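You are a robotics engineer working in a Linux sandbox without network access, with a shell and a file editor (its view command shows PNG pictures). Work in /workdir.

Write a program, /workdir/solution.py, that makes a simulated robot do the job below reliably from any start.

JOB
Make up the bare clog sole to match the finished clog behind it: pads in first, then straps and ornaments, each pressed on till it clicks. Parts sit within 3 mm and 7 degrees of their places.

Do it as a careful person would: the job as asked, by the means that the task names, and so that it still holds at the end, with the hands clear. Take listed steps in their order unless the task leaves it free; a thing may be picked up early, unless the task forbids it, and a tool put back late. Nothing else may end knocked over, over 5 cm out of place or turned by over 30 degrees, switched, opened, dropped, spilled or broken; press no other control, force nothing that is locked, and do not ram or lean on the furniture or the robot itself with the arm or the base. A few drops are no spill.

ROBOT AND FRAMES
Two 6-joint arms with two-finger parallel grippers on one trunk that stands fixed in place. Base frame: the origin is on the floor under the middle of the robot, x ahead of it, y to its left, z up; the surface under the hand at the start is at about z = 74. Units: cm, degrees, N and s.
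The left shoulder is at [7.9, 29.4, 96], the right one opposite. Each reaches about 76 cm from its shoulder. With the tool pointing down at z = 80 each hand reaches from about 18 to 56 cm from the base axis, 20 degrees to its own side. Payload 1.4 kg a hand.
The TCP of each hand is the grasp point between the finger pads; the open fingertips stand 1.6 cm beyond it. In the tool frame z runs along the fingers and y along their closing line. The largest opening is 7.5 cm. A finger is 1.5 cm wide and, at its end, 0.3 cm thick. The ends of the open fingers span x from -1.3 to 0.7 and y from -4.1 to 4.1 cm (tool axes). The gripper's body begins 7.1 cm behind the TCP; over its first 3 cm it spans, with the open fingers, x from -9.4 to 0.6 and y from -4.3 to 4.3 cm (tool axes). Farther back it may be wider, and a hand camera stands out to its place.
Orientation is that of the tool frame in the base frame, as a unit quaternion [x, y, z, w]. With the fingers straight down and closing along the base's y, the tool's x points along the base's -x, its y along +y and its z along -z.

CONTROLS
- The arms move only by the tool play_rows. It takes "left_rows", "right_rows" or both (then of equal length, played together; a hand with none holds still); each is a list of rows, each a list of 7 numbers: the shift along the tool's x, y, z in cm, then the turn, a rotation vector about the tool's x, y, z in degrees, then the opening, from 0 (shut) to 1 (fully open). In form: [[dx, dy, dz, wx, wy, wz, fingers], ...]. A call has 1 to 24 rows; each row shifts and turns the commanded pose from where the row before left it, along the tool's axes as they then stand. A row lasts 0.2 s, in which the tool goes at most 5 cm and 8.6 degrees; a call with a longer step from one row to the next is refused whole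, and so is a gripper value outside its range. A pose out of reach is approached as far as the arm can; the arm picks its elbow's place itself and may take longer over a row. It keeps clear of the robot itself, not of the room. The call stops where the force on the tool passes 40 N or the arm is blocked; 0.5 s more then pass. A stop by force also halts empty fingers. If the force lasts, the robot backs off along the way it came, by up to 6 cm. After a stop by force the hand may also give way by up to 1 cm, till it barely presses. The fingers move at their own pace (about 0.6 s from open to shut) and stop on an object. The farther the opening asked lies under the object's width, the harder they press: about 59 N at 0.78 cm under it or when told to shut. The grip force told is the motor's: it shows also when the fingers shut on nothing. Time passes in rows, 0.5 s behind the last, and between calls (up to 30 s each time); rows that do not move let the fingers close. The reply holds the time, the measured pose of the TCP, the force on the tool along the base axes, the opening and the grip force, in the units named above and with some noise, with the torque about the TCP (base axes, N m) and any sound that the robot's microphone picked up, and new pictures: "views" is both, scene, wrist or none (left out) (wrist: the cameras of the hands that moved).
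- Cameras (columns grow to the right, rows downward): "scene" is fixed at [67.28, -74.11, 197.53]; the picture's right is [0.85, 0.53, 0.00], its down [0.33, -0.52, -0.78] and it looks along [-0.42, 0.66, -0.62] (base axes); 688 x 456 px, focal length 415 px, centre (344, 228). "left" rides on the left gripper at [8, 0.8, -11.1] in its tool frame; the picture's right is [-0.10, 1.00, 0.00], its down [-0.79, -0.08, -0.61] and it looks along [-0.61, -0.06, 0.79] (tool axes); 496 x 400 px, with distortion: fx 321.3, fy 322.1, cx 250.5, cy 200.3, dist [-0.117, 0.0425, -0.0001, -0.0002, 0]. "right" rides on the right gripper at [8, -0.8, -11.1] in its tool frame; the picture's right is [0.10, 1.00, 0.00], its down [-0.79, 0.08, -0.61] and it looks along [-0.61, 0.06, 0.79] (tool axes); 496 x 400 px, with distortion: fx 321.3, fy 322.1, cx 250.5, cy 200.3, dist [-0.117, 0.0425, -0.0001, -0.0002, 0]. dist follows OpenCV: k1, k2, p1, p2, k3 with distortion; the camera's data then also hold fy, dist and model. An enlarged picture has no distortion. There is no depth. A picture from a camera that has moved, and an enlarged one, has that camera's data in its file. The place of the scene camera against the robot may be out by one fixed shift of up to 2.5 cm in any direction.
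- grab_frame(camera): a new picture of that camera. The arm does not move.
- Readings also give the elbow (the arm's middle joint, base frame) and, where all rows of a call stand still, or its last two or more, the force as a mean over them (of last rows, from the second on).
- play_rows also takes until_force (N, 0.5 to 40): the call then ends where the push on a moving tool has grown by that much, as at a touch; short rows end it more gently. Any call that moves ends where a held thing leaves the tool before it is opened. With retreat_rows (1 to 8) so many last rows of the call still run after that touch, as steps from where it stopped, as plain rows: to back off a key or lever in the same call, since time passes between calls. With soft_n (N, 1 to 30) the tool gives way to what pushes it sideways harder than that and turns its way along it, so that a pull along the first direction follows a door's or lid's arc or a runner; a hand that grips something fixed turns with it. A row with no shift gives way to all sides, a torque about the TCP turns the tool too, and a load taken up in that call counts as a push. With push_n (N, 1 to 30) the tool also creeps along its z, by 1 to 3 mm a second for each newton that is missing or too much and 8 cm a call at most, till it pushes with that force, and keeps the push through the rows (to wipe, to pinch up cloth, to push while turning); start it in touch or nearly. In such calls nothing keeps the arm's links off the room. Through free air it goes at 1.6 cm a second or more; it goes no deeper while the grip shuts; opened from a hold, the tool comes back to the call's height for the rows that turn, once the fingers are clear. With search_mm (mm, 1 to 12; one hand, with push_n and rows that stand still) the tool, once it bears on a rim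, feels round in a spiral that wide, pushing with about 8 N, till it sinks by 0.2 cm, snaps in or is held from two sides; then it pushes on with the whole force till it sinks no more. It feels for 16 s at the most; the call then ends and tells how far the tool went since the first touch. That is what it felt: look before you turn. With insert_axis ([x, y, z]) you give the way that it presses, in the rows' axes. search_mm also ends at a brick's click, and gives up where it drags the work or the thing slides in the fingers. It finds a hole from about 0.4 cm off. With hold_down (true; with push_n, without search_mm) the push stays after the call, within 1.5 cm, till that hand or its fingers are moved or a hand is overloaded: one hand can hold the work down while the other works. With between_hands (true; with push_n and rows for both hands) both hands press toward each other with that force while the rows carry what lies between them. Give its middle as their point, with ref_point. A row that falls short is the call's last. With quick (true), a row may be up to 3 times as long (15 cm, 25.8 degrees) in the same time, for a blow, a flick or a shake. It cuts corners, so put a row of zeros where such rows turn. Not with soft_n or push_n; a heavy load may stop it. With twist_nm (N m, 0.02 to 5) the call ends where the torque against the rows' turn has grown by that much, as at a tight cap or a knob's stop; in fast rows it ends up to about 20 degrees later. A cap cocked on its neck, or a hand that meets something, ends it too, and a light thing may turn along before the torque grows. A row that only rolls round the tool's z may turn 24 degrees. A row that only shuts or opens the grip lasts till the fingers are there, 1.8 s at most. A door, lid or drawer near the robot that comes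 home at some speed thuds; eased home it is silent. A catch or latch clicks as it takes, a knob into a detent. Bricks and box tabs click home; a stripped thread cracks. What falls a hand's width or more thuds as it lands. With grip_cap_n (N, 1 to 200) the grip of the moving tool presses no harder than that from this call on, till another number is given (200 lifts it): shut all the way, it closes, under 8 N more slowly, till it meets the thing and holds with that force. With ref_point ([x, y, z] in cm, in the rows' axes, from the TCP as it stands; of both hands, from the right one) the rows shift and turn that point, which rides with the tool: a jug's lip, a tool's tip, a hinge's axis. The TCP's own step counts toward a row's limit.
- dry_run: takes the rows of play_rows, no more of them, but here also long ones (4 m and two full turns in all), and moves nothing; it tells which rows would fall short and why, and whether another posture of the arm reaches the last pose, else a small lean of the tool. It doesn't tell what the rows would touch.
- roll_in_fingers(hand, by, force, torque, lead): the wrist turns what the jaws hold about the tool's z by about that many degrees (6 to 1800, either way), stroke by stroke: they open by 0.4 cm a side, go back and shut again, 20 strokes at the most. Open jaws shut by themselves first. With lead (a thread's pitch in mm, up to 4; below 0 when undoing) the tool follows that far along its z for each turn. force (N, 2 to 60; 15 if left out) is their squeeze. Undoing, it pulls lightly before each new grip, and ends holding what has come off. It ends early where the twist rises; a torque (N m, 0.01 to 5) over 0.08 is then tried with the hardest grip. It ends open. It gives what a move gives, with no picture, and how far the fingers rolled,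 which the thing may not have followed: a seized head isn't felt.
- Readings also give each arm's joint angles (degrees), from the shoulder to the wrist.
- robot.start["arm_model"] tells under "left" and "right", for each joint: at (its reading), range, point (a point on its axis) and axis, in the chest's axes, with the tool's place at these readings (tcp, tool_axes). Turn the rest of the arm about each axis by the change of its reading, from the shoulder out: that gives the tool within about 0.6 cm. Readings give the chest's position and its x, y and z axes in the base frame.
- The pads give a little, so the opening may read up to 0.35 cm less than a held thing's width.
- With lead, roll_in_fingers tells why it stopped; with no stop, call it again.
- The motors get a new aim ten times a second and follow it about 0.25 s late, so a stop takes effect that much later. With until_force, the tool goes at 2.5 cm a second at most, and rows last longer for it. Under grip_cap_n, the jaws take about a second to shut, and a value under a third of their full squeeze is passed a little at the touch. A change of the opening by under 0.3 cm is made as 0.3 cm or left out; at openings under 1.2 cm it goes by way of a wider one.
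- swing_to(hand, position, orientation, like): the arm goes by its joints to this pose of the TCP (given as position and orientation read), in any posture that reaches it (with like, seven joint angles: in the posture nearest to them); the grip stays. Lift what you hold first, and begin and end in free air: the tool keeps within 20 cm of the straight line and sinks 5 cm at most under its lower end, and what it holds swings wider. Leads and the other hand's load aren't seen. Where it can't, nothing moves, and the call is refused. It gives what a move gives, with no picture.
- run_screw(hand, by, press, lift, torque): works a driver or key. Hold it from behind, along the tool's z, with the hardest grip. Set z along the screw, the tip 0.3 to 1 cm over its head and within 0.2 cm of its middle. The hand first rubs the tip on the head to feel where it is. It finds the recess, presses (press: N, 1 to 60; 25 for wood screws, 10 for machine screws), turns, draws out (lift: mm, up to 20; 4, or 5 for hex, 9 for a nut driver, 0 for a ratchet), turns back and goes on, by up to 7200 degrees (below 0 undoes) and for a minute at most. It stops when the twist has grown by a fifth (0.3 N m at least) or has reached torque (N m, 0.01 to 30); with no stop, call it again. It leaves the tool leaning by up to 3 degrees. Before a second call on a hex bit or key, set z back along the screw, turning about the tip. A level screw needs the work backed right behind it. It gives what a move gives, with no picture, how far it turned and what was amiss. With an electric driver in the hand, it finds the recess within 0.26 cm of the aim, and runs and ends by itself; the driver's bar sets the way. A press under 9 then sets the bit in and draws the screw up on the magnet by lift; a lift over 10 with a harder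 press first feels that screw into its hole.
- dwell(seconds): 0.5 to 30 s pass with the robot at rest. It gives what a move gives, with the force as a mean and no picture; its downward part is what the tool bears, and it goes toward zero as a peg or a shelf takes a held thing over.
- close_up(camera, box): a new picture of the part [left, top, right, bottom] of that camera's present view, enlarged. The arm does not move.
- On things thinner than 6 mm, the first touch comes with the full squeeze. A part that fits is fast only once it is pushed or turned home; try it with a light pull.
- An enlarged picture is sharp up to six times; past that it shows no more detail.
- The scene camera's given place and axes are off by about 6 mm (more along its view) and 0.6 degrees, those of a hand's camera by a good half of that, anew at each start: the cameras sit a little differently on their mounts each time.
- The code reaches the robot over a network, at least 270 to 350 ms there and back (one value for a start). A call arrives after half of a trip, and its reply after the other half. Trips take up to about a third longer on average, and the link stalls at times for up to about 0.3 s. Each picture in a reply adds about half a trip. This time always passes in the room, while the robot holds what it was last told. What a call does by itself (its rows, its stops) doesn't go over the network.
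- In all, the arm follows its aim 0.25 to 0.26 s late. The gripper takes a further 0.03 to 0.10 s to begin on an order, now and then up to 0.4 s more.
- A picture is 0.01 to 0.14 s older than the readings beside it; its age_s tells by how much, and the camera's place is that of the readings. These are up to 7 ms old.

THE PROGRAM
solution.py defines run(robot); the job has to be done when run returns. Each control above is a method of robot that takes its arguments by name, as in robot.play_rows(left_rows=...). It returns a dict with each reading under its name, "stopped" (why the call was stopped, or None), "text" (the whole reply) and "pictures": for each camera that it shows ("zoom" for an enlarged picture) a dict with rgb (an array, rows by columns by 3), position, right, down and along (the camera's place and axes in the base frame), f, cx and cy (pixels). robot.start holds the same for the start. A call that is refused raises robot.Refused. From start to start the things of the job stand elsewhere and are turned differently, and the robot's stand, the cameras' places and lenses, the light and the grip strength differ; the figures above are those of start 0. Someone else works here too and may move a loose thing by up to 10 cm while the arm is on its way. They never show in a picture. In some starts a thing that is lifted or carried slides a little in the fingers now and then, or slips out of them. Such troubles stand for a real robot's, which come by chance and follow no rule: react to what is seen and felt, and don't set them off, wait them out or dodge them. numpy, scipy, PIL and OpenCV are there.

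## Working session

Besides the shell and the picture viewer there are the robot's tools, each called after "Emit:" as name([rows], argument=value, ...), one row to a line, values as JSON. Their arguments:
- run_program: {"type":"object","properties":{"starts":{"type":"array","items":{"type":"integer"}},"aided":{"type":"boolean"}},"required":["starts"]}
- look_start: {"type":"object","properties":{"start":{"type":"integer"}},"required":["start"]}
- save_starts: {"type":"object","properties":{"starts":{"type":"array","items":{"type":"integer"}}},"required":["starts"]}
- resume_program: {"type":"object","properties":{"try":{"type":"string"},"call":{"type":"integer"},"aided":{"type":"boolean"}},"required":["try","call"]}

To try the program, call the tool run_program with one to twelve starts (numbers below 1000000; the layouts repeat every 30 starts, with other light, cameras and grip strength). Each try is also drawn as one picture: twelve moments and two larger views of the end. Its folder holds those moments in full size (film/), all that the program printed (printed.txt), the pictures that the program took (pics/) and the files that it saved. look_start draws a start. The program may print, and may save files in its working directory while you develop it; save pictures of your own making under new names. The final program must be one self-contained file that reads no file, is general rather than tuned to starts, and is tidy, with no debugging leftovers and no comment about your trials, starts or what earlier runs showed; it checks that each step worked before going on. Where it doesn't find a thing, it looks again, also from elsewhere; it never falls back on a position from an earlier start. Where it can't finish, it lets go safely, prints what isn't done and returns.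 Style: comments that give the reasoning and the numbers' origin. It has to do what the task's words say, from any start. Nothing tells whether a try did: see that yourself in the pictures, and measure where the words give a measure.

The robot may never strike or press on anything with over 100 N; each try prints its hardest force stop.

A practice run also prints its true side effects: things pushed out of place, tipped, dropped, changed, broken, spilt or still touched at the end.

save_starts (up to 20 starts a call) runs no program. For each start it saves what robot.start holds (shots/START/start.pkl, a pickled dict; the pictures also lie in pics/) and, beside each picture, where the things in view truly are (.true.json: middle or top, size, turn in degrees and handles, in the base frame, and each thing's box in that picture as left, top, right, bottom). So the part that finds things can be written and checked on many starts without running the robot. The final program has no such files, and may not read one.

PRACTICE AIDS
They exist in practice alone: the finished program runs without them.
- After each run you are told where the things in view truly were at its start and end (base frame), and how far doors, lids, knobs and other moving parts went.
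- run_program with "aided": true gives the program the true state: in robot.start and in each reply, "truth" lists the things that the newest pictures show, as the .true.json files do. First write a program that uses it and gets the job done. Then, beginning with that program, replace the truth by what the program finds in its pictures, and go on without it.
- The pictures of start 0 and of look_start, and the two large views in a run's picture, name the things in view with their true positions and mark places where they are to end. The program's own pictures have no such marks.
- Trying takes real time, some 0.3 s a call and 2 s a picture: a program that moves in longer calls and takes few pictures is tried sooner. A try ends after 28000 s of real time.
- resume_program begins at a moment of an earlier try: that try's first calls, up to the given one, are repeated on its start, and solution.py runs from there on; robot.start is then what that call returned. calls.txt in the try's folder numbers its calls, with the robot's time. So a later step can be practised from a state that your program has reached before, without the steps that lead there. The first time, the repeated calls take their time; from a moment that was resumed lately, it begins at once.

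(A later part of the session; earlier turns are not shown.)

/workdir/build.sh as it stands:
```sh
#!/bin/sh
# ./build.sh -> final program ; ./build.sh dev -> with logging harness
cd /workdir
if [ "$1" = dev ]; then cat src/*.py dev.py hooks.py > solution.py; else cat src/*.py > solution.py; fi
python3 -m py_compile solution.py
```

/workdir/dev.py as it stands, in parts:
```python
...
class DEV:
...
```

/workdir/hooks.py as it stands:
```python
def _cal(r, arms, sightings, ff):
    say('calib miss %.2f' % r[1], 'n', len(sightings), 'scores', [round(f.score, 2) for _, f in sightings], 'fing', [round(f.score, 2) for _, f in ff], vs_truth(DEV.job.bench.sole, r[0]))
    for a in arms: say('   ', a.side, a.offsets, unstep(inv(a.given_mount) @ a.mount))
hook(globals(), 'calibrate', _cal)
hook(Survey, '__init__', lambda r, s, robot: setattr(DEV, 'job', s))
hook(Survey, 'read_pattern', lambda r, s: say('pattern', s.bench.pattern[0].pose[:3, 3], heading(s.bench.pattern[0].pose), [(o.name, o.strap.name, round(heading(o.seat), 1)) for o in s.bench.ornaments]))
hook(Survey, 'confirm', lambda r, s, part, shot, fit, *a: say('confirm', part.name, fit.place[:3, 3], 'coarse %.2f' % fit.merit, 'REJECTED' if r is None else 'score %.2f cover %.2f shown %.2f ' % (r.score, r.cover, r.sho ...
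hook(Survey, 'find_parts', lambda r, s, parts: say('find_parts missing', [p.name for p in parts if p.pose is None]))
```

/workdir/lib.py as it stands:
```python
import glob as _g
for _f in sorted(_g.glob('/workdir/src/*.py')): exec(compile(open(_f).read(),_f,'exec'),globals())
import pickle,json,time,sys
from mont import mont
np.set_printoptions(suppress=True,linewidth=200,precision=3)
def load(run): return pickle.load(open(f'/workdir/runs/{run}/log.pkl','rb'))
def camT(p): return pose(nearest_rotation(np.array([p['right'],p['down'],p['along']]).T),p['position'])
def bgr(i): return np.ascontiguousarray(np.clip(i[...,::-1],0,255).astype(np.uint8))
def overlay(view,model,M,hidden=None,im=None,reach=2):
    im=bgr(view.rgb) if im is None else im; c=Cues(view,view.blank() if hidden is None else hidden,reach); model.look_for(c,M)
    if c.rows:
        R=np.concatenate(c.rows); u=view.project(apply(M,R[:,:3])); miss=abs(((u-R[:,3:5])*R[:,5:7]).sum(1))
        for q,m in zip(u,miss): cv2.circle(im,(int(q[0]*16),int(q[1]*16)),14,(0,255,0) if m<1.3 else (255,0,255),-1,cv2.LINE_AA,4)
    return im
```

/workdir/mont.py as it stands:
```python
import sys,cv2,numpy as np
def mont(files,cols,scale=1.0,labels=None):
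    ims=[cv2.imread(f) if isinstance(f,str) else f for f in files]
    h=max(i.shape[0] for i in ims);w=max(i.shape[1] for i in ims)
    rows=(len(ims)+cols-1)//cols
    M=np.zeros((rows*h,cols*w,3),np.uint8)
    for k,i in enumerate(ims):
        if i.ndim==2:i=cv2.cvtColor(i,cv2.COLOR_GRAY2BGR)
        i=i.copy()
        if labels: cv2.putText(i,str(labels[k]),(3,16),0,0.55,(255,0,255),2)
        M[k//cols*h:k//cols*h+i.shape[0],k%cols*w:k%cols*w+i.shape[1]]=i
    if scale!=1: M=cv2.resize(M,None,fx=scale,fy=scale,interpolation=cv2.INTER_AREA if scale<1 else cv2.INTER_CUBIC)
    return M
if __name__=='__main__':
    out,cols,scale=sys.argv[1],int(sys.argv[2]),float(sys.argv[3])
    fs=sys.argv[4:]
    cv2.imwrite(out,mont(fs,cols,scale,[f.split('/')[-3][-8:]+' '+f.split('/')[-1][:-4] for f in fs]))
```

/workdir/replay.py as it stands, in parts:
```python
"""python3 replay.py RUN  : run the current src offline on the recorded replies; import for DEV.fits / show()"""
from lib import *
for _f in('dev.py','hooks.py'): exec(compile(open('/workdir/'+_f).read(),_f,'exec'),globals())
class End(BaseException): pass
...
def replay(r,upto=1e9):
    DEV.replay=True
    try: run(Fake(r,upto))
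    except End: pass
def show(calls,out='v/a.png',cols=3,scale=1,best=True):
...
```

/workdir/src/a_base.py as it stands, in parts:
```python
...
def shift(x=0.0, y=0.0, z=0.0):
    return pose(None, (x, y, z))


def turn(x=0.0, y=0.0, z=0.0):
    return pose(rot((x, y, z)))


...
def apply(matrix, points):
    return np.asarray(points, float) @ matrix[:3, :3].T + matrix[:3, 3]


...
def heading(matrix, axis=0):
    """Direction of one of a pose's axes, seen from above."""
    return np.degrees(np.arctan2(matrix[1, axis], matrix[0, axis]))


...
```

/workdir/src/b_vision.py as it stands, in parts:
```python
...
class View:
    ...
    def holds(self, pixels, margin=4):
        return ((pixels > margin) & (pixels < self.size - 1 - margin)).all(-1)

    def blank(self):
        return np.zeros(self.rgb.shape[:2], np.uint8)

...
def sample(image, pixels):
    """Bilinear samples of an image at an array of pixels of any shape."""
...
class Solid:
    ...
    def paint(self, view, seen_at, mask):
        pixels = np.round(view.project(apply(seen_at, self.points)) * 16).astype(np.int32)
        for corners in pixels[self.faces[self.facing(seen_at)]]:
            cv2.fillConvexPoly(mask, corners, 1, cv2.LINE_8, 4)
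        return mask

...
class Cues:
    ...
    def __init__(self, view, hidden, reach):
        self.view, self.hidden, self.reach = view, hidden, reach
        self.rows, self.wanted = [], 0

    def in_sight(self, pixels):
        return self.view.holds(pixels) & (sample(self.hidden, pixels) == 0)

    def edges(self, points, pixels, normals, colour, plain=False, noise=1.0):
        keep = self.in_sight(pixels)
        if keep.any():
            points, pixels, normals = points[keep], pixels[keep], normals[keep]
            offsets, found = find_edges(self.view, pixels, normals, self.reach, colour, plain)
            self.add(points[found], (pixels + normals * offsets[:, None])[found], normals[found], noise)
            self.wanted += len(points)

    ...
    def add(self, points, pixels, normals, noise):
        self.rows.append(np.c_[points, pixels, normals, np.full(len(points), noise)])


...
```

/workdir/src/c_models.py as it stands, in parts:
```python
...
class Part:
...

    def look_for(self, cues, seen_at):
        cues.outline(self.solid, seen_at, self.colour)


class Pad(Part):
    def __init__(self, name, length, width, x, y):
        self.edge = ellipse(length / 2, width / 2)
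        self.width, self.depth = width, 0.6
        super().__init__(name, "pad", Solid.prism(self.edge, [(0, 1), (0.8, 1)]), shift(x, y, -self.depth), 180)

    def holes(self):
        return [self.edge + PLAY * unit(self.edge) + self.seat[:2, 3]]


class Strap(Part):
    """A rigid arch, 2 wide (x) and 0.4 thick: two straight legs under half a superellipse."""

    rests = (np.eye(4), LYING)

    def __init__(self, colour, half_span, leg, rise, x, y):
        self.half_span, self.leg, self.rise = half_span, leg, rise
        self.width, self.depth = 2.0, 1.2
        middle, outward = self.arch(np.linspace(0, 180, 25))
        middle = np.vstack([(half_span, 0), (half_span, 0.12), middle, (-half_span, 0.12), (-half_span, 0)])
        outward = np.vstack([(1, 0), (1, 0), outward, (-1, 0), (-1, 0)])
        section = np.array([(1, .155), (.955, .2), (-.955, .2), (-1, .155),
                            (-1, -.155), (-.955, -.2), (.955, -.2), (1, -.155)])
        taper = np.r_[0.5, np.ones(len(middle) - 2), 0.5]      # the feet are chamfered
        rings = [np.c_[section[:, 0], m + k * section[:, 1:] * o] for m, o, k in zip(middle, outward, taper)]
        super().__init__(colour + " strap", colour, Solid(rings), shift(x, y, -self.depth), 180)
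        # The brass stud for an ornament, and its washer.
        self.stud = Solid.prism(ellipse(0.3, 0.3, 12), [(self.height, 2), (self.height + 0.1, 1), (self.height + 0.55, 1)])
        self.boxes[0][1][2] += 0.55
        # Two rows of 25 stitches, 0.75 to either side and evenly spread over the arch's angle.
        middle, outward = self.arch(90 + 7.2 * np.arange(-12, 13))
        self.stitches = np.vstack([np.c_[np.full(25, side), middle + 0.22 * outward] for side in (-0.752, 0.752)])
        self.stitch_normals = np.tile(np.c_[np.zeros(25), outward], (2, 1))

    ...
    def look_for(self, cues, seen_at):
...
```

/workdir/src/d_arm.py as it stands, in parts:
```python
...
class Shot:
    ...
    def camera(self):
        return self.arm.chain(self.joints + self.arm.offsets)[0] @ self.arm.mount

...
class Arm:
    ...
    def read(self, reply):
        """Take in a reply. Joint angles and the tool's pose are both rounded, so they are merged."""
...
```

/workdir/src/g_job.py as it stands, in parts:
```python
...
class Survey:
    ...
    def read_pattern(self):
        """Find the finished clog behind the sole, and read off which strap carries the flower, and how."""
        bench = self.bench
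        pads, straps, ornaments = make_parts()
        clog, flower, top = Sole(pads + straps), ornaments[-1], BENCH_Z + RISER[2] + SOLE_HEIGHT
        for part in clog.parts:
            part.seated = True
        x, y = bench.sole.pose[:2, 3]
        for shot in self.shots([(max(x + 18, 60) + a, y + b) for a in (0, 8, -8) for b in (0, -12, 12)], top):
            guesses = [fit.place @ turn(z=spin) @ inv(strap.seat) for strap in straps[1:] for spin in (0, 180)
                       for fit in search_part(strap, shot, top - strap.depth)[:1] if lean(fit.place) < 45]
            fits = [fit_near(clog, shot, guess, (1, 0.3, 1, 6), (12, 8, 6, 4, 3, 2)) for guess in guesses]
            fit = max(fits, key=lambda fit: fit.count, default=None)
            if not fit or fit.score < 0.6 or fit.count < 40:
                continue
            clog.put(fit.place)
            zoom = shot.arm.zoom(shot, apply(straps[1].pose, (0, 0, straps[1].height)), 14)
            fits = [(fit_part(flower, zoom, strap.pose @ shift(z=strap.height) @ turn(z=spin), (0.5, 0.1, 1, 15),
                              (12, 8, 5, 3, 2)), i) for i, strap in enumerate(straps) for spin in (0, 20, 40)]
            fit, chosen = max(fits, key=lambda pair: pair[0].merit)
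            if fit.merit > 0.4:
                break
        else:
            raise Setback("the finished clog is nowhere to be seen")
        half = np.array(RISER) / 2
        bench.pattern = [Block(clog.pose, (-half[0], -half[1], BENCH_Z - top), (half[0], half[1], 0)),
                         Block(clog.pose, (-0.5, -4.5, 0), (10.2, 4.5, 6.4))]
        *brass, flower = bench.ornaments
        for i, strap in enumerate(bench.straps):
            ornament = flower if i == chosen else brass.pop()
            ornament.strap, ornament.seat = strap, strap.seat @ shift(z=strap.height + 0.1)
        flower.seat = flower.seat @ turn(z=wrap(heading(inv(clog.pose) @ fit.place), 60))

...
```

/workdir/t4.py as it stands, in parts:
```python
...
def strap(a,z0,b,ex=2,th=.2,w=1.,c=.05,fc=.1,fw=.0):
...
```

View /workdir/v/a.png

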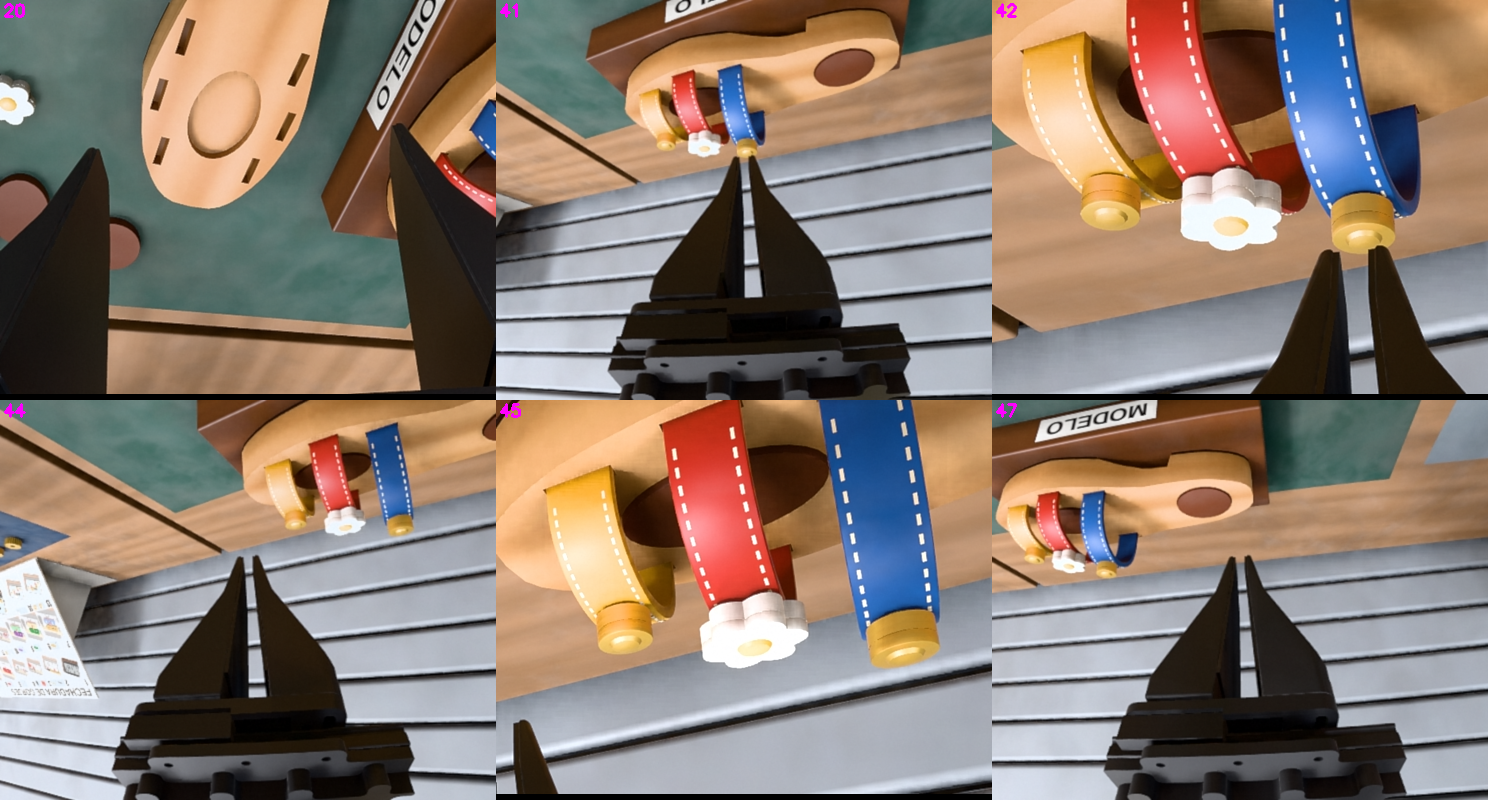

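```bash
cd /workdir; python3 - <<'E'
s=open('replay.py').read()
s=s.replace("from lib import *\n","exec(open('/workdir/lib.py').read())\n")
open('replay.py','w').write(s)
E
cat > t20.py <<'E'
from replay import *
replay('012_start2',45)
for n,thing,shot,f,hid in DEV.fits:
    if n in(42,45) or (n in(41,44) and isinstance(thing,Sole)): print(n,getattr(thing,'name','sole'),f.place[:3,3],'%.1f'%heading(f.place),'%.2f'%f.score,f.count,getattr(f,'cover',0))
show([41,42,45],scale=1)
E
python3 t20.py
```

```text
[38 62s] calib miss 0.12 n 14 scores [0.99, 1.0, 1.0, 1.0, 0.99, 0.99, 0.99, 0.99, 0.98, 0.97, 0.96, 0.98, 1.0, 1.0] fing [0.93, 0.89] vs truth [0.71 0.33 0.  ] yaw -94.5/-95.0 tilt 0
[38 62s]     left [-0.09 -0.18 -0.06 -1.21 -0.45 -4.57] [ 0.1   0.24 -0.61 -0.07  0.04 -0.03]
[38 62s]     right [-0.97  0.37 -0.56 -0.36 -2.4  -0.46] [-0.15 -0.04  0.64  0.05  0.15 -0.09]
41 sole [68.67 13.41 81.4 ] 89.3 0.33 32 0
41 sole [69.19 15.9  81.42] -87.4 0.70 63 0
42 flower ornament [69.74  7.18 84.12] -87.4 0.00 0 0.008107610097659848
42 flower ornament [69.74  7.18 84.12] -67.4 0.00 0 0.003182924545965175
42 flower ornament [69.74  7.18 84.12] -47.4 0.00 0 0.0031740104555638537
42 flower ornament [69.53 10.67 85.18] -79.8 0.30 17 0.6231582080666765
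42 flower ornament [69.38 10.7  85.18] -64.3 0.44 24 0.6657073614056347
42 flower ornament [69.4  10.78 85.17] -54.2 0.34 21 0.6280979396834876
42 flower ornament [69.01 14.77 86.35] -87.4 0.00 0 0.009345794392523364
42 flower ornament [69.01 14.77 86.35] -67.4 0.00 0 0.009875259875259876
42 flower ornament [69.08 14.85 86.35] -44.2 0.00 0 0.010292524377031419
44 sole [69.18  6.26 81.32] 93.8 0.40 37 0
44 sole [69.09 15.41 81.29] -92.7 0.80 44 0
44 sole [68.3  13.79 81.42] 88.3 0.19 14 0
44 sole [69.08 15.44 81.3 ] -93.0 0.80 43 0
45 flower ornament [68.85  6.64 83.86] -92.7 0.00 0 0.008472524812394093
45 flower ornament [68.85  6.64 83.86] -72.7 0.00 0 0.008658008658008658
45 flower ornament [68.85  6.64 83.86] -52.7 0.00 0 0.009341199606686333
45 flower ornament [69.14 10.52 85.  ] -96.6 0.31 18 0.5701953657428441
45 flower ornament [68.85 10.43 84.98] -65.5 0.26 14 0.5224752771950854
45 flower ornament [68.86 10.43 84.97] -64.0 0.25 14 0.5222824450466726
45 flower ornament [69.22 14.34 86.23] -86.9 0.00 0 0.1206896551724138
45 flower ornament [68.91 14.2  86.21] -61.0 0.00 0 0.14143116411718953
45 flower ornament [68.84 14.19 86.2 ] -54.2 0.00 0 0.1405654174884944
```

View /workdir/v/a.png

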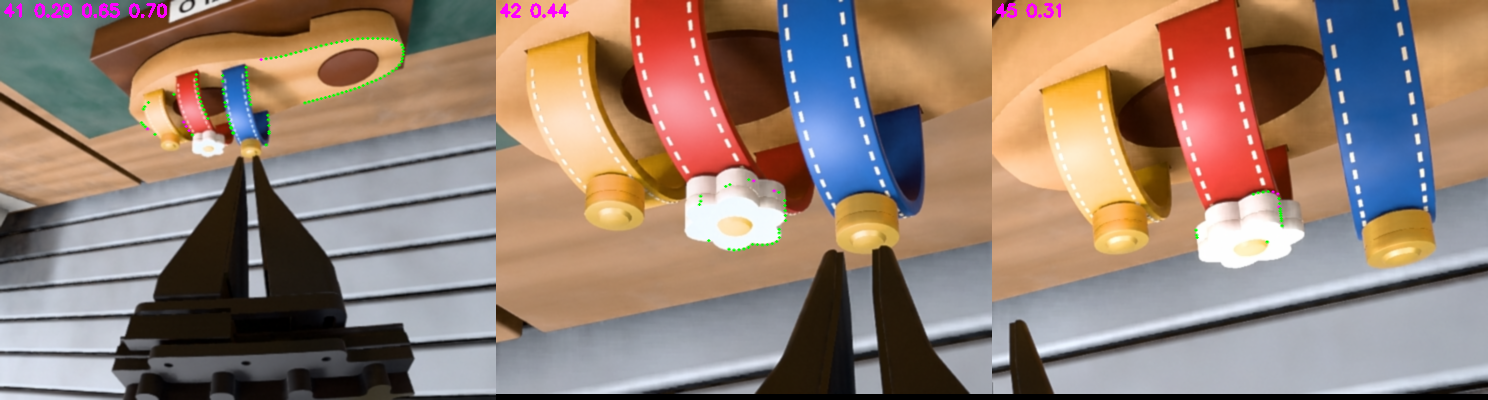

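```bash
cd /workdir; python3 - <<'E'
s=open('src/b_vision.py').read()
s=s.replace('''        self.rows, self.wanted = [], 0

    def in_sight(self, pixels):
        return self.view.holds(pixels) & (sample(self.hidden, pixels) == 0)
''','''        self.rows, self.wanted = [], 0
        self.seat = None         # while a seated part adds its cues to the sole's: its place there

    def in_sight(self, points, pixels):
        sunk = False if self.seat is None else apply(self.seat, points)[:, 2] < 0.1
        return self.view.holds(pixels) & (sample(self.hidden, pixels) == 0) & ~np.bool_(sunk)
''')
s=s.replace("keep = self.in_sight(pixels)","keep = self.in_sight(points, pixels)")
s=s.replace('''        self.rows.append(np.c_[points, pixels''','''        points = points if self.seat is None else apply(self.seat, points)
        self.rows.append(np.c_[points, pixels''')
open('src/b_vision.py','w').write(s)
s=open('src/c_models.py').read()
s=s.replace("self.width, self.depth = 2.0, 1.2","self.width, self.depth = 2.0, 0.8")
a=s.index("    def look_for(self, cues, seen_at):\n        others = cues.hidden\n        covered")
s=s[:a]+'''    def look_for(self, cues, seen_at):
        others, covered = cues.hidden, cues.view.blank()
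        standing = [part for part in self.parts if part.seated and not isinstance(part, Pad)]
        # Ornaments hide straps, and a strap those that are farther from the camera.
        for part in sorted(standing, key=lambda part: (isinstance(part, Strap),
                                                       np.linalg.norm(apply(seen_at @ part.seat, (0, 0, 3))))):
            if isinstance(part, Strap):
                cues.seat = part.seat
                part.look_for(cues, seen_at @ part.seat)
                cues.seat = None
            cues.hidden = others | cv2.dilate(part.paint(cues.view, seen_at @ part.seat, covered), np.ones((7, 7)))
        cues.rim(*self.outline, seen_at, "wood", noise=1.5)
        for part, rim in self.rims.items():
            if not part.seated:
                cues.rim(*rim, seen_at, "wood")
        cues.hidden = others


'''
open('src/c_models.py','w').write(s)
s=open('src/g_job.py').read()
s=s.replace('''        for part in clog.parts:
            part.seated = True
''','''        for part in clog.parts:
            part.seated = True
''').replace("strap.seat @ shift(z=strap.height + 0.1)","strap.seat @ shift(z=strap.height)")
open('src/g_job.py','w').write(s)
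E
python3 t20.py | tail -n +4
```

```text
DIVERGED at 42 play_rows close_up
41 sole [68.59 13.51 81.27] 90.2 0.30 59 0
41 sole [68.42 15.89 81.42] -92.3 0.54 99 0Traceback (most recent call last):
  File "/workdir/t20.py", line 5, in <module>
    show([41,42,45],scale=1)
    ~~~~^^^^^^^^^^^^^^^^^^^^
  File "/workdir/replay.py", line 24, in show
    ims.append(bgr(list(DEV.replies[n][2]['pictures'].values())[0]['rgb']));labs.append(n);continue
                        ~~~~~~~~~~~^^^
IndexError: list index out of range
```

View /workdir/v/a.png

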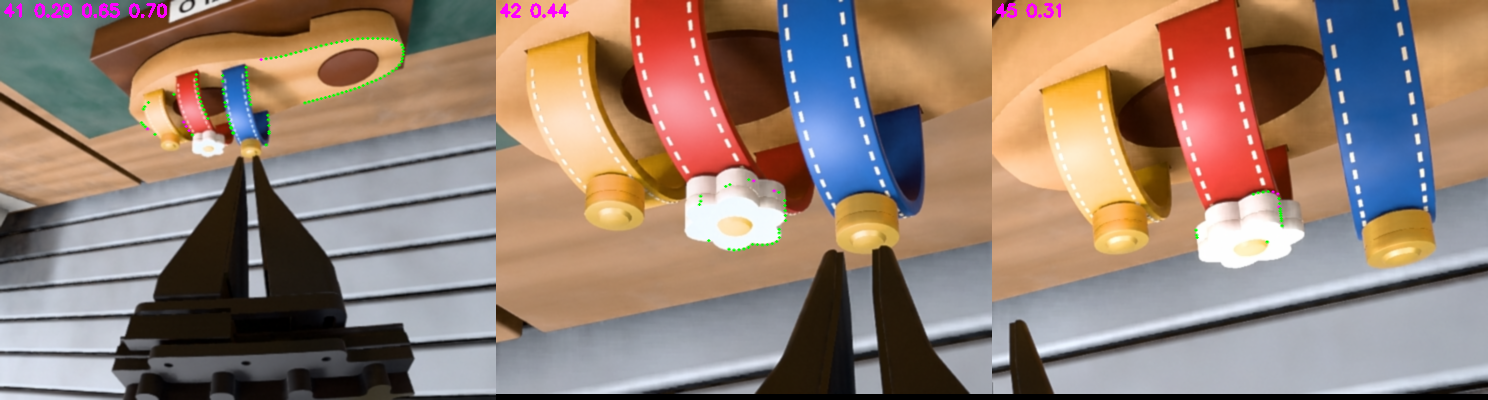

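```bash
cd /workdir; python3 - <<'E'
s=open('src/g_job.py').read()
s=s.replace("fit.score < 0.6 or fit.count < 40:","fit.score < 0.45 or fit.count < 50:")
s=s.replace("turn(z=spin), (0.5, 0.1, 1, 15),","turn(z=spin), (0.5, 0.4, 1, 15),")
s=s.replace("if fit.merit > 0.4:\n                break","if fit.merit > 0.2:\n                break")
open('src/g_job.py','w').write(s)
E
./build.sh dev
```

```text
(no output)
```

Emit:
run_program(starts=[2,5], aided=true)

```text
start 2: the program ran to its end; ended at 151 s after 114 calls; force stops 0; side effects: none; picture: runs/013_start2/film.png
truly, at the start (base frame, cm): bare clog sole middle [51.8, 14.2, 75.7], turned -95.0 degrees; round clog pad middle [46.9, -5.7, 74.4], turned -81.0 degrees; long clog pad middle [40.2, -3.3, 74.4], turned 89.0 degrees; yellow clog strap middle [54.7, 33.4, 75.0], turned -125.0 degrees; brass ornament middle [41.0, 15.6, 74.4], turned -118.0 degrees; red clog strap middle [44.4, 43.6, 75.0], turned 112.0 degrees; flower ornament middle [39.2, 5.7, 74.4], turned -68.0 degrees; blue clog strap middle [35.2, 36.0, 77.4], turned -82.0 degrees; brass ornament middle [29.7, -11.1, 74.4], turned -75.0 degrees; finished clog middle [67.8, 15.5, 82.8], turned -90.0 degrees; pattern riser middle [67.8, 15.5, 76.0], turned -90.0 degrees; knob rose middle [44.3, -37.0, 74.4], turned -90.0 degrees
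truly, at the end (base frame, cm): bare clog sole middle [51.8, 14.2, 75.7], turned -95.0 degrees; round clog pad middle [46.9, -5.7, 74.4], turned -81.0 degrees; long clog pad middle [40.2, -3.3, 74.4], turned 89.0 degrees; yellow clog strap middle [54.7, 33.4, 75.0], turned -125.0 degrees; brass ornament middle [41.0, 15.6, 74.4], turned -118.0 degrees; red clog strap middle [44.4, 43.6, 75.0], turned 112.0 degrees; flower ornament middle [39.2, 5.7, 74.4], turned -68.0 degrees; blue clog strap middle [35.2, 36.0, 77.4], turned -82.0 degrees; brass ornament middle [29.7, -11.1, 74.4], turned -75.0 degrees; keyhole shield middle [43.8, -43.0, 74.4], turned -90.0 degrees; latch follower middle [44.3, -49.2, 75.1], turned -90.0 degrees; latch bolt middle [50.4, -44.3, 74.9], turned -90.0 degrees; dead bolt middle [56.3, -45.8, 75.2], turned -90.0 degrees; snib slide middle [62.0, -38.7, 75.0], turned -90.0 degrees
EXC ution.py", line 1334, in new
    r = old(*a, **k)
  File "solution.py", line 1275, in find_parts
    for shot in self.shots(self.SPOTS):
                ~~~~~~~~~~^^^^^^^^^^^^
  File "solution.py", line 1173, in shots
    shot = self.look_at(np.array([*spot, z]), 32)
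  File "solution.py", line 1166, in look_at
    shot = self.look(arm, point, distance)
  File "solution.py", line 1159, in look
    self.travel(arm, q, 0.5)
    ~~~~~~~~~~~^^^^^^^^^^^^^
  File "solution.py", line 1138, in travel
    raise Setback("the arm was stopped on its way")
<run_path>.Setback: the arm was stopped on its way

cpu 8

start 5: the program ran to its end; ended at 160 s after 115 calls; force stops 0; side effects: none; picture: runs/013_start5/film.png
truly, at the start (base frame, cm): bare clog sole middle [33.5, 7.1, 75.7], turned -100.0 degrees; round clog pad middle [39.4, -16.9, 74.4], turned -47.0 degrees; long clog pad middle [30.1, -15.8, 74.4], turned -89.0 degrees; yellow clog strap middle [38.6, 27.3, 75.0], turned 106.0 degrees; red clog strap middle [41.5, 33.9, 76.8], turned -86.0 degrees; blue clog strap middle [22.3, 26.5, 77.4], turned -80.0 degrees; finished clog middle [57.8, 5.5, 82.8], turned -90.0 degrees; knob rose middle [34.3, -47.0, 74.4], turned -90.0 degrees; pattern riser middle [57.8, 5.5, 76.0], turned -90.0 degrees; snib slide middle [52.0, -48.7, 75.0], turned -90.0 degrees; latch bolt middle [40.4, -54.3, 74.9], turned -90.0 degrees; dead bolt middle [46.3, -55.8, 75.2], turned -90.0 degrees; thumb nut middle [57.8, -50.0, 74.6], turned -90.0 degrees
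truly, at the end (base frame, cm): bare clog sole middle [33.5, 7.1, 75.7], turned -100.0 degrees; round clog pad middle [39.4, -16.9, 74.4], turned -47.0 degrees; long clog pad middle [30.1, -15.8, 74.4], turned -89.0 degrees; yellow clog strap middle [38.6, 27.3, 75.0], turned 106.0 degrees; red clog strap middle [41.5, 33.9, 76.8], turned -86.0 degrees; flower ornament middle [24.3, -16.1, 74.4], turned -87.0 degrees; blue clog strap middle [22.3, 26.5, 77.4], turned -80.0 degrees; brass ornament middle [22.8, -8.2, 74.4], turned 177.0 degrees; finished clog middle [57.8, 5.5, 82.8], turned -90.0 degrees; pattern riser middle [57.8, 5.5, 76.0], turned -90.0 degrees; knob rose middle [34.3, -47.0, 74.4], turned -90.0 degrees; keyhole shield middle [33.8, -53.0, 74.4], turned -90.0 degrees; latch bolt middle [40.4, -54.3, 74.9], turned -90.0 degrees; latch follower middle [34.3, -59.2, 75.1], turned -90.0 degrees; dead bolt middle [46.3, -55.8, 75.2], turned -90.0 degrees; snib slide middle [52.0, -48.7, 75.0], turned -90.0 degrees
truly, parts that move: small brown carton back bottom flap turns from 90 (shut) to 0 (open) degrees: 0 at the start, 0 to 0 on the way, 0 at the end; small brown carton back wall turns from 90 (shut) to 0 (open) degrees: 178 at the start, 178 to 178 on the way, 178 at the end; small brown carton back top flap turns from 90 (shut) to 0 (open) degrees: 0 at the start, 0 to 0 on the way, 0 at the end; small brown carton right bottom flap turns from 90 (shut) to 0 (open) degrees: -0 at the start, -0 to -0 on the way, -0 at the end; small brown carton right wall turns from 90 (shut) to 0 (open) degrees: 2 at the start, 2 to 2 on the way, 2 at the end; small brown carton right top flap turns from 90 (shut) to 0 (open) degrees: -0 at the start, -0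 to -0 on the way, -0 at the end; small brown carton front top flap turns from 90 (shut) to 0 (open) degrees: 0 at the start, 0 to 0 on the way, 0 at the end
cpu 8
```

```bash
cd /workdir; tail -n +4 runs/013_start2/log.txt; echo; tail -n +4 runs/013_start5/log.txt
```

```text
[42 74s] pattern [68.47 15.9  81.46] -91.98053782976415 [('brass ornament', 'blue strap', np.float64(0.0)), ('brass ornament', 'yellow strap', np.float64(0.0)), ('flower ornament', 'red strap', np.float64(-26.9))]
[45 78s] confirm long pad [40.68 -3.28 73.92] coarse 0.83 score 0.98 cover 0.96 shown 1.00 vs truth [ 0.56 -0.08 -0.24] yaw 88.4/89.0 tilt 0
[46 78s] confirm round pad [47.46 -5.67 73.94] coarse 0.84 score 0.97 cover 0.97 shown 1.00 vs truth [ 0.68 -0.05 -0.17] yaw 98.6/-81.0 tilt 0
[47 78s] confirm brass ornament [41.55 15.71 74.01] coarse 0.74 REJECTED
[48 78s] confirm brass ornament [ 51.91 -39.57  73.97] coarse 0.38 REJECTED
[49 78s] confirm brass ornament [41.55 15.71 74.01] coarse 0.74 REJECTED
[50 78s] confirm brass ornament [ 51.91 -39.57  73.97] coarse 0.38 REJECTED
[51 78s] confirm flower ornament [39.78  5.69 74.04] coarse 0.54 REJECTED
[54 85s] confirm brass ornament [ 30.2  -11.29  74.02] coarse 0.76 REJECTED
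[55 85s] confirm brass ornament [41.54 15.68 74.01] coarse 0.72 REJECTED
[56 85s] confirm brass ornament [ 30.2  -11.29  74.02] coarse 0.76 REJECTED
[57 85s] confirm brass ornament [41.54 15.68 74.01] coarse 0.72 REJECTED
[58 85s] confirm flower ornament [40.05  5.65 73.99] coarse 0.63 REJECTED
[63 95s] confirm yellow strap [54.06 31.98 74.99] coarse 0.73 score 0.98 cover 0.83 shown 1.00 vs truth [ 0.68  0.43 -0.05] yaw 140.5/-125.0 tilt 90
[66 98s] confirm red strap [45.   41.25 74.97] coarse 0.90 score 0.94 cover 0.94 shown 1.00 vs truth [ 0.61  0.45 -0.06] yaw 136.9/112.0 tilt 90
[67 98s] confirm blue strap [35.76 36.32 73.96] coarse 0.65 score 0.63 cover 0.81 shown 0.82 vs truth [ 0.59  0.38 -0.17] yaw 97.5/-82.0 tilt 0
[68 98s] confirm brass ornament [41.4  16.01 74.02] coarse 0.78 REJECTED
[69 98s] confirm brass ornament [41.4  16.01 74.02] coarse 0.78 REJECTED
[72 103s] confirm brass ornament [41.4  16.07 74.03] coarse 0.76 REJECTED
[73 103s] confirm brass ornament [41.4  16.07 74.03] coarse 0.76 REJECTED
[74 103s] confirm flower ornament [40.11  5.73 74.01] coarse 0.60 REJECTED
[75 103s] confirm flower ornament [21.25 12.8  74.  ] coarse 0.49 REJECTED
[79 111s] confirm brass ornament [ 30.2  -10.82  73.99] coarse 0.82 REJECTED
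[80 111s] confirm brass ornament [ 30.2  -10.82  73.99] coarse 0.82 REJECTED
[83 116s] confirm brass ornament [41.14 15.5  74.03] coarse 0.79 REJECTED
[84 116s] confirm brass ornament [41.14 15.5  74.03] coarse 0.79 REJECTED
[85 116s] confirm flower ornament [39.43  5.98 74.  ] coarse 0.60 REJECTED
[88 120s] confirm flower ornament [72.8  48.67 73.97] coarse 0.57 REJECTED
[93 126s] confirm brass ornament [ 68.08 -39.82  74.  ] coarse 0.37 REJECTED
[94 126s] confirm brass ornament [ 68.08 -39.82  74.  ] coarse 0.37 REJECTED
[97 130s] confirm brass ornament [ 29.83 -11.22  74.02] coarse 0.74 REJECTED
[98 130s] confirm brass ornament [ 29.83 -11.22  74.02] coarse 0.74 REJECTED
[101 134s] confirm brass ornament [40.92 15.4  74.  ] coarse 0.81 REJECTED
[102 134s] confirm brass ornament [ 29.98 -10.87  74.  ] coarse 0.56 REJECTED
[103 134s] confirm brass ornament [40.92 15.4  74.  ] coarse 0.81 REJECTED
[104 134s] confirm brass ornament [ 29.98 -10.87  74.  ] coarse 0.56 REJECTED
[105 134s] confirm flower ornament [39.12  5.56 74.04] coarse 0.55 REJECTED
[108 141s] confirm brass ornament [ 30.32 -10.71  73.98] coarse 0.77 REJECTED
[109 141s] confirm brass ornament [41.32 16.   74.02] coarse 0.76 REJECTED
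[110 141s] confirm brass ornament [ 30.32 -10.71  73.98] coarse 0.77 REJECTED
[111 141s] confirm brass ornament [41.32 16.   74.02] coarse 0.76 REJECTED
[112 141s] confirm flower ornament [39.65  6.13 74.05] coarse 0.46 REJECTED
[114 151s]    TEXT left hand out of reach, approached as far as the arm can: row 9 (row 9: the arm would meet the robot's body; short by 0.6 cm and 1.0 degrees)
[114 151s] EXC Traceback (most recent call last):
  File "solution.py", line 1342, in run
    try: _run(Rec(robot))
         ~~~~^^^^^^^^^^^^
  File "solution.py", line 1285, in run
    job.find_parts(job.bench.parts)
    ~~~~~~~~~~~~~~^^^^^^^^^^^^^^^^^
  File "solution.py", line 1334, in new
    r = old(*a, **k)
  File "solution.py", line 1275, in find_parts
    for shot in self.shots(self.SPOTS):
                ~~~~~~~~~~^^^^^^^^^^^^
  File "solution.py", line 1173, in shots
    shot = self.look_at(np.array([*spot, z]), 32)
  File "solution.py", line 1166, in look_at
    shot = self.look(arm, point, distance)
  File "solution.py", line 1159, in look
    self.travel(arm, q, 0.5)
    ~~~~~~~~~~~^^^^^^^^^^^^^
  File "solution.py", line 1138, in travel
    raise Setback("the arm was stopped on its way")
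<run_path>.Setback: the arm was stopped on its way

[41 68s] pattern [58.57  5.66 80.77] -91.0499672074961 [('brass ornament', 'blue strap', np.float64(0.0)), ('brass ornament', 'yellow strap', np.float64(0.0)), ('flower ornament', 'red strap', np.float64(-1.4))]
[45 77s] confirm long pad [ 39.57 -17.25  74.01] coarse 0.39 REJECTED
[46 77s] confirm round pad [ 39.44 -16.75  73.9 ] coarse 0.81 score 0.97 cover 0.96 shown 1.00 vs truth [ 0.12  0.01 -0.24] yaw 131.0/-47.0 tilt 0
[49 81s] confirm long pad [ 30.1  -15.95  73.94] coarse 0.79 score 0.97 cover 0.96 shown 1.00 vs truth [ 0.1  -0.28 -0.17] yaw 90.1/-89.0 tilt 0
[50 81s] confirm brass ornament [21.36  4.56 73.98] coarse 0.74 REJECTED
[51 81s] confirm brass ornament [22.82 -8.3  74.03] coarse 0.66 REJECTED
[52 81s] confirm brass ornament [21.36  4.56 73.98] coarse 0.74 REJECTED
[53 81s] confirm brass ornament [22.82 -8.3  74.03] coarse 0.66 REJECTED
[54 81s] confirm flower ornament [ 24.28 -16.64  74.01] coarse 0.39 REJECTED
[61 93s] confirm yellow strap [38.1  29.79 74.96] coarse 0.69 score 1.00 cover 0.85 shown 1.00 vs truth [ 0.18  0.33 -0.23] yaw 108.2/106.0 tilt 90
[62 93s] confirm red strap [41.69 34.18 73.94] coarse 0.65 score 1.00 cover 0.82 shown 1.00 vs truth [ 0.24  0.25 -0.23] yaw 93.5/-86.0 tilt 0
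[65 97s] confirm blue strap [22.32 26.85 73.95] coarse 0.60 score 0.77 cover 0.79 shown 0.88 vs truth [ 0.01  0.33 -0.19] yaw 99.5/-80.0 tilt 0
[69 104s] confirm brass ornament [21.25  4.39 74.02] coarse 0.85 REJECTED
[70 104s] confirm brass ornament [22.8  -8.28 73.99] coarse 0.82 REJECTED
[71 104s] confirm brass ornament [21.25  4.39 74.02] coarse 0.85 REJECTED
[72 104s] confirm brass ornament [22.8  -8.28 73.99] coarse 0.82 REJECTED
[73 104s] confirm flower ornament [ 24.35 -16.42  74.04] coarse 0.42 REJECTED
[76 109s] confirm flower ornament [65.94 56.2  73.99] coarse 0.40 REJECTED
[87 124s] confirm brass ornament [22.47 -8.79 74.05] coarse 0.79 REJECTED
[88 124s] confirm brass ornament [22.47 -8.79 74.05] coarse 0.79 REJECTED
[89 124s] confirm flower ornament [ 24.14 -16.44  74.  ] coarse 0.59 REJECTED
[92 129s] confirm brass ornament [22.89 -8.15 74.  ] coarse 0.82 REJECTED
[93 129s] confirm brass ornament [21.44  5.12 74.01] coarse 0.57 REJECTED
[94 129s] confirm brass ornament [22.89 -8.15 74.  ] coarse 0.82 REJECTED
[95 129s] confirm brass ornament [21.44  5.12 74.01] coarse 0.57 REJECTED
[99 138s] confirm brass ornament [22.66 -7.83 74.02] coarse 0.75 REJECTED
[100 138s] confirm brass ornament [21.33  4.86 74.01] coarse 0.49 REJECTED
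[101 138s] confirm brass ornament [22.66 -7.83 74.02] coarse 0.75 REJECTED
[102 138s] confirm brass ornament [21.33  4.86 74.01] coarse 0.49 REJECTED
[103 138s] confirm flower ornament [ 24.18 -15.99  73.99] coarse 0.36 REJECTED
[115 159s] find_parts missing ['brass ornament', 'brass ornament', 'flower ornament']
```

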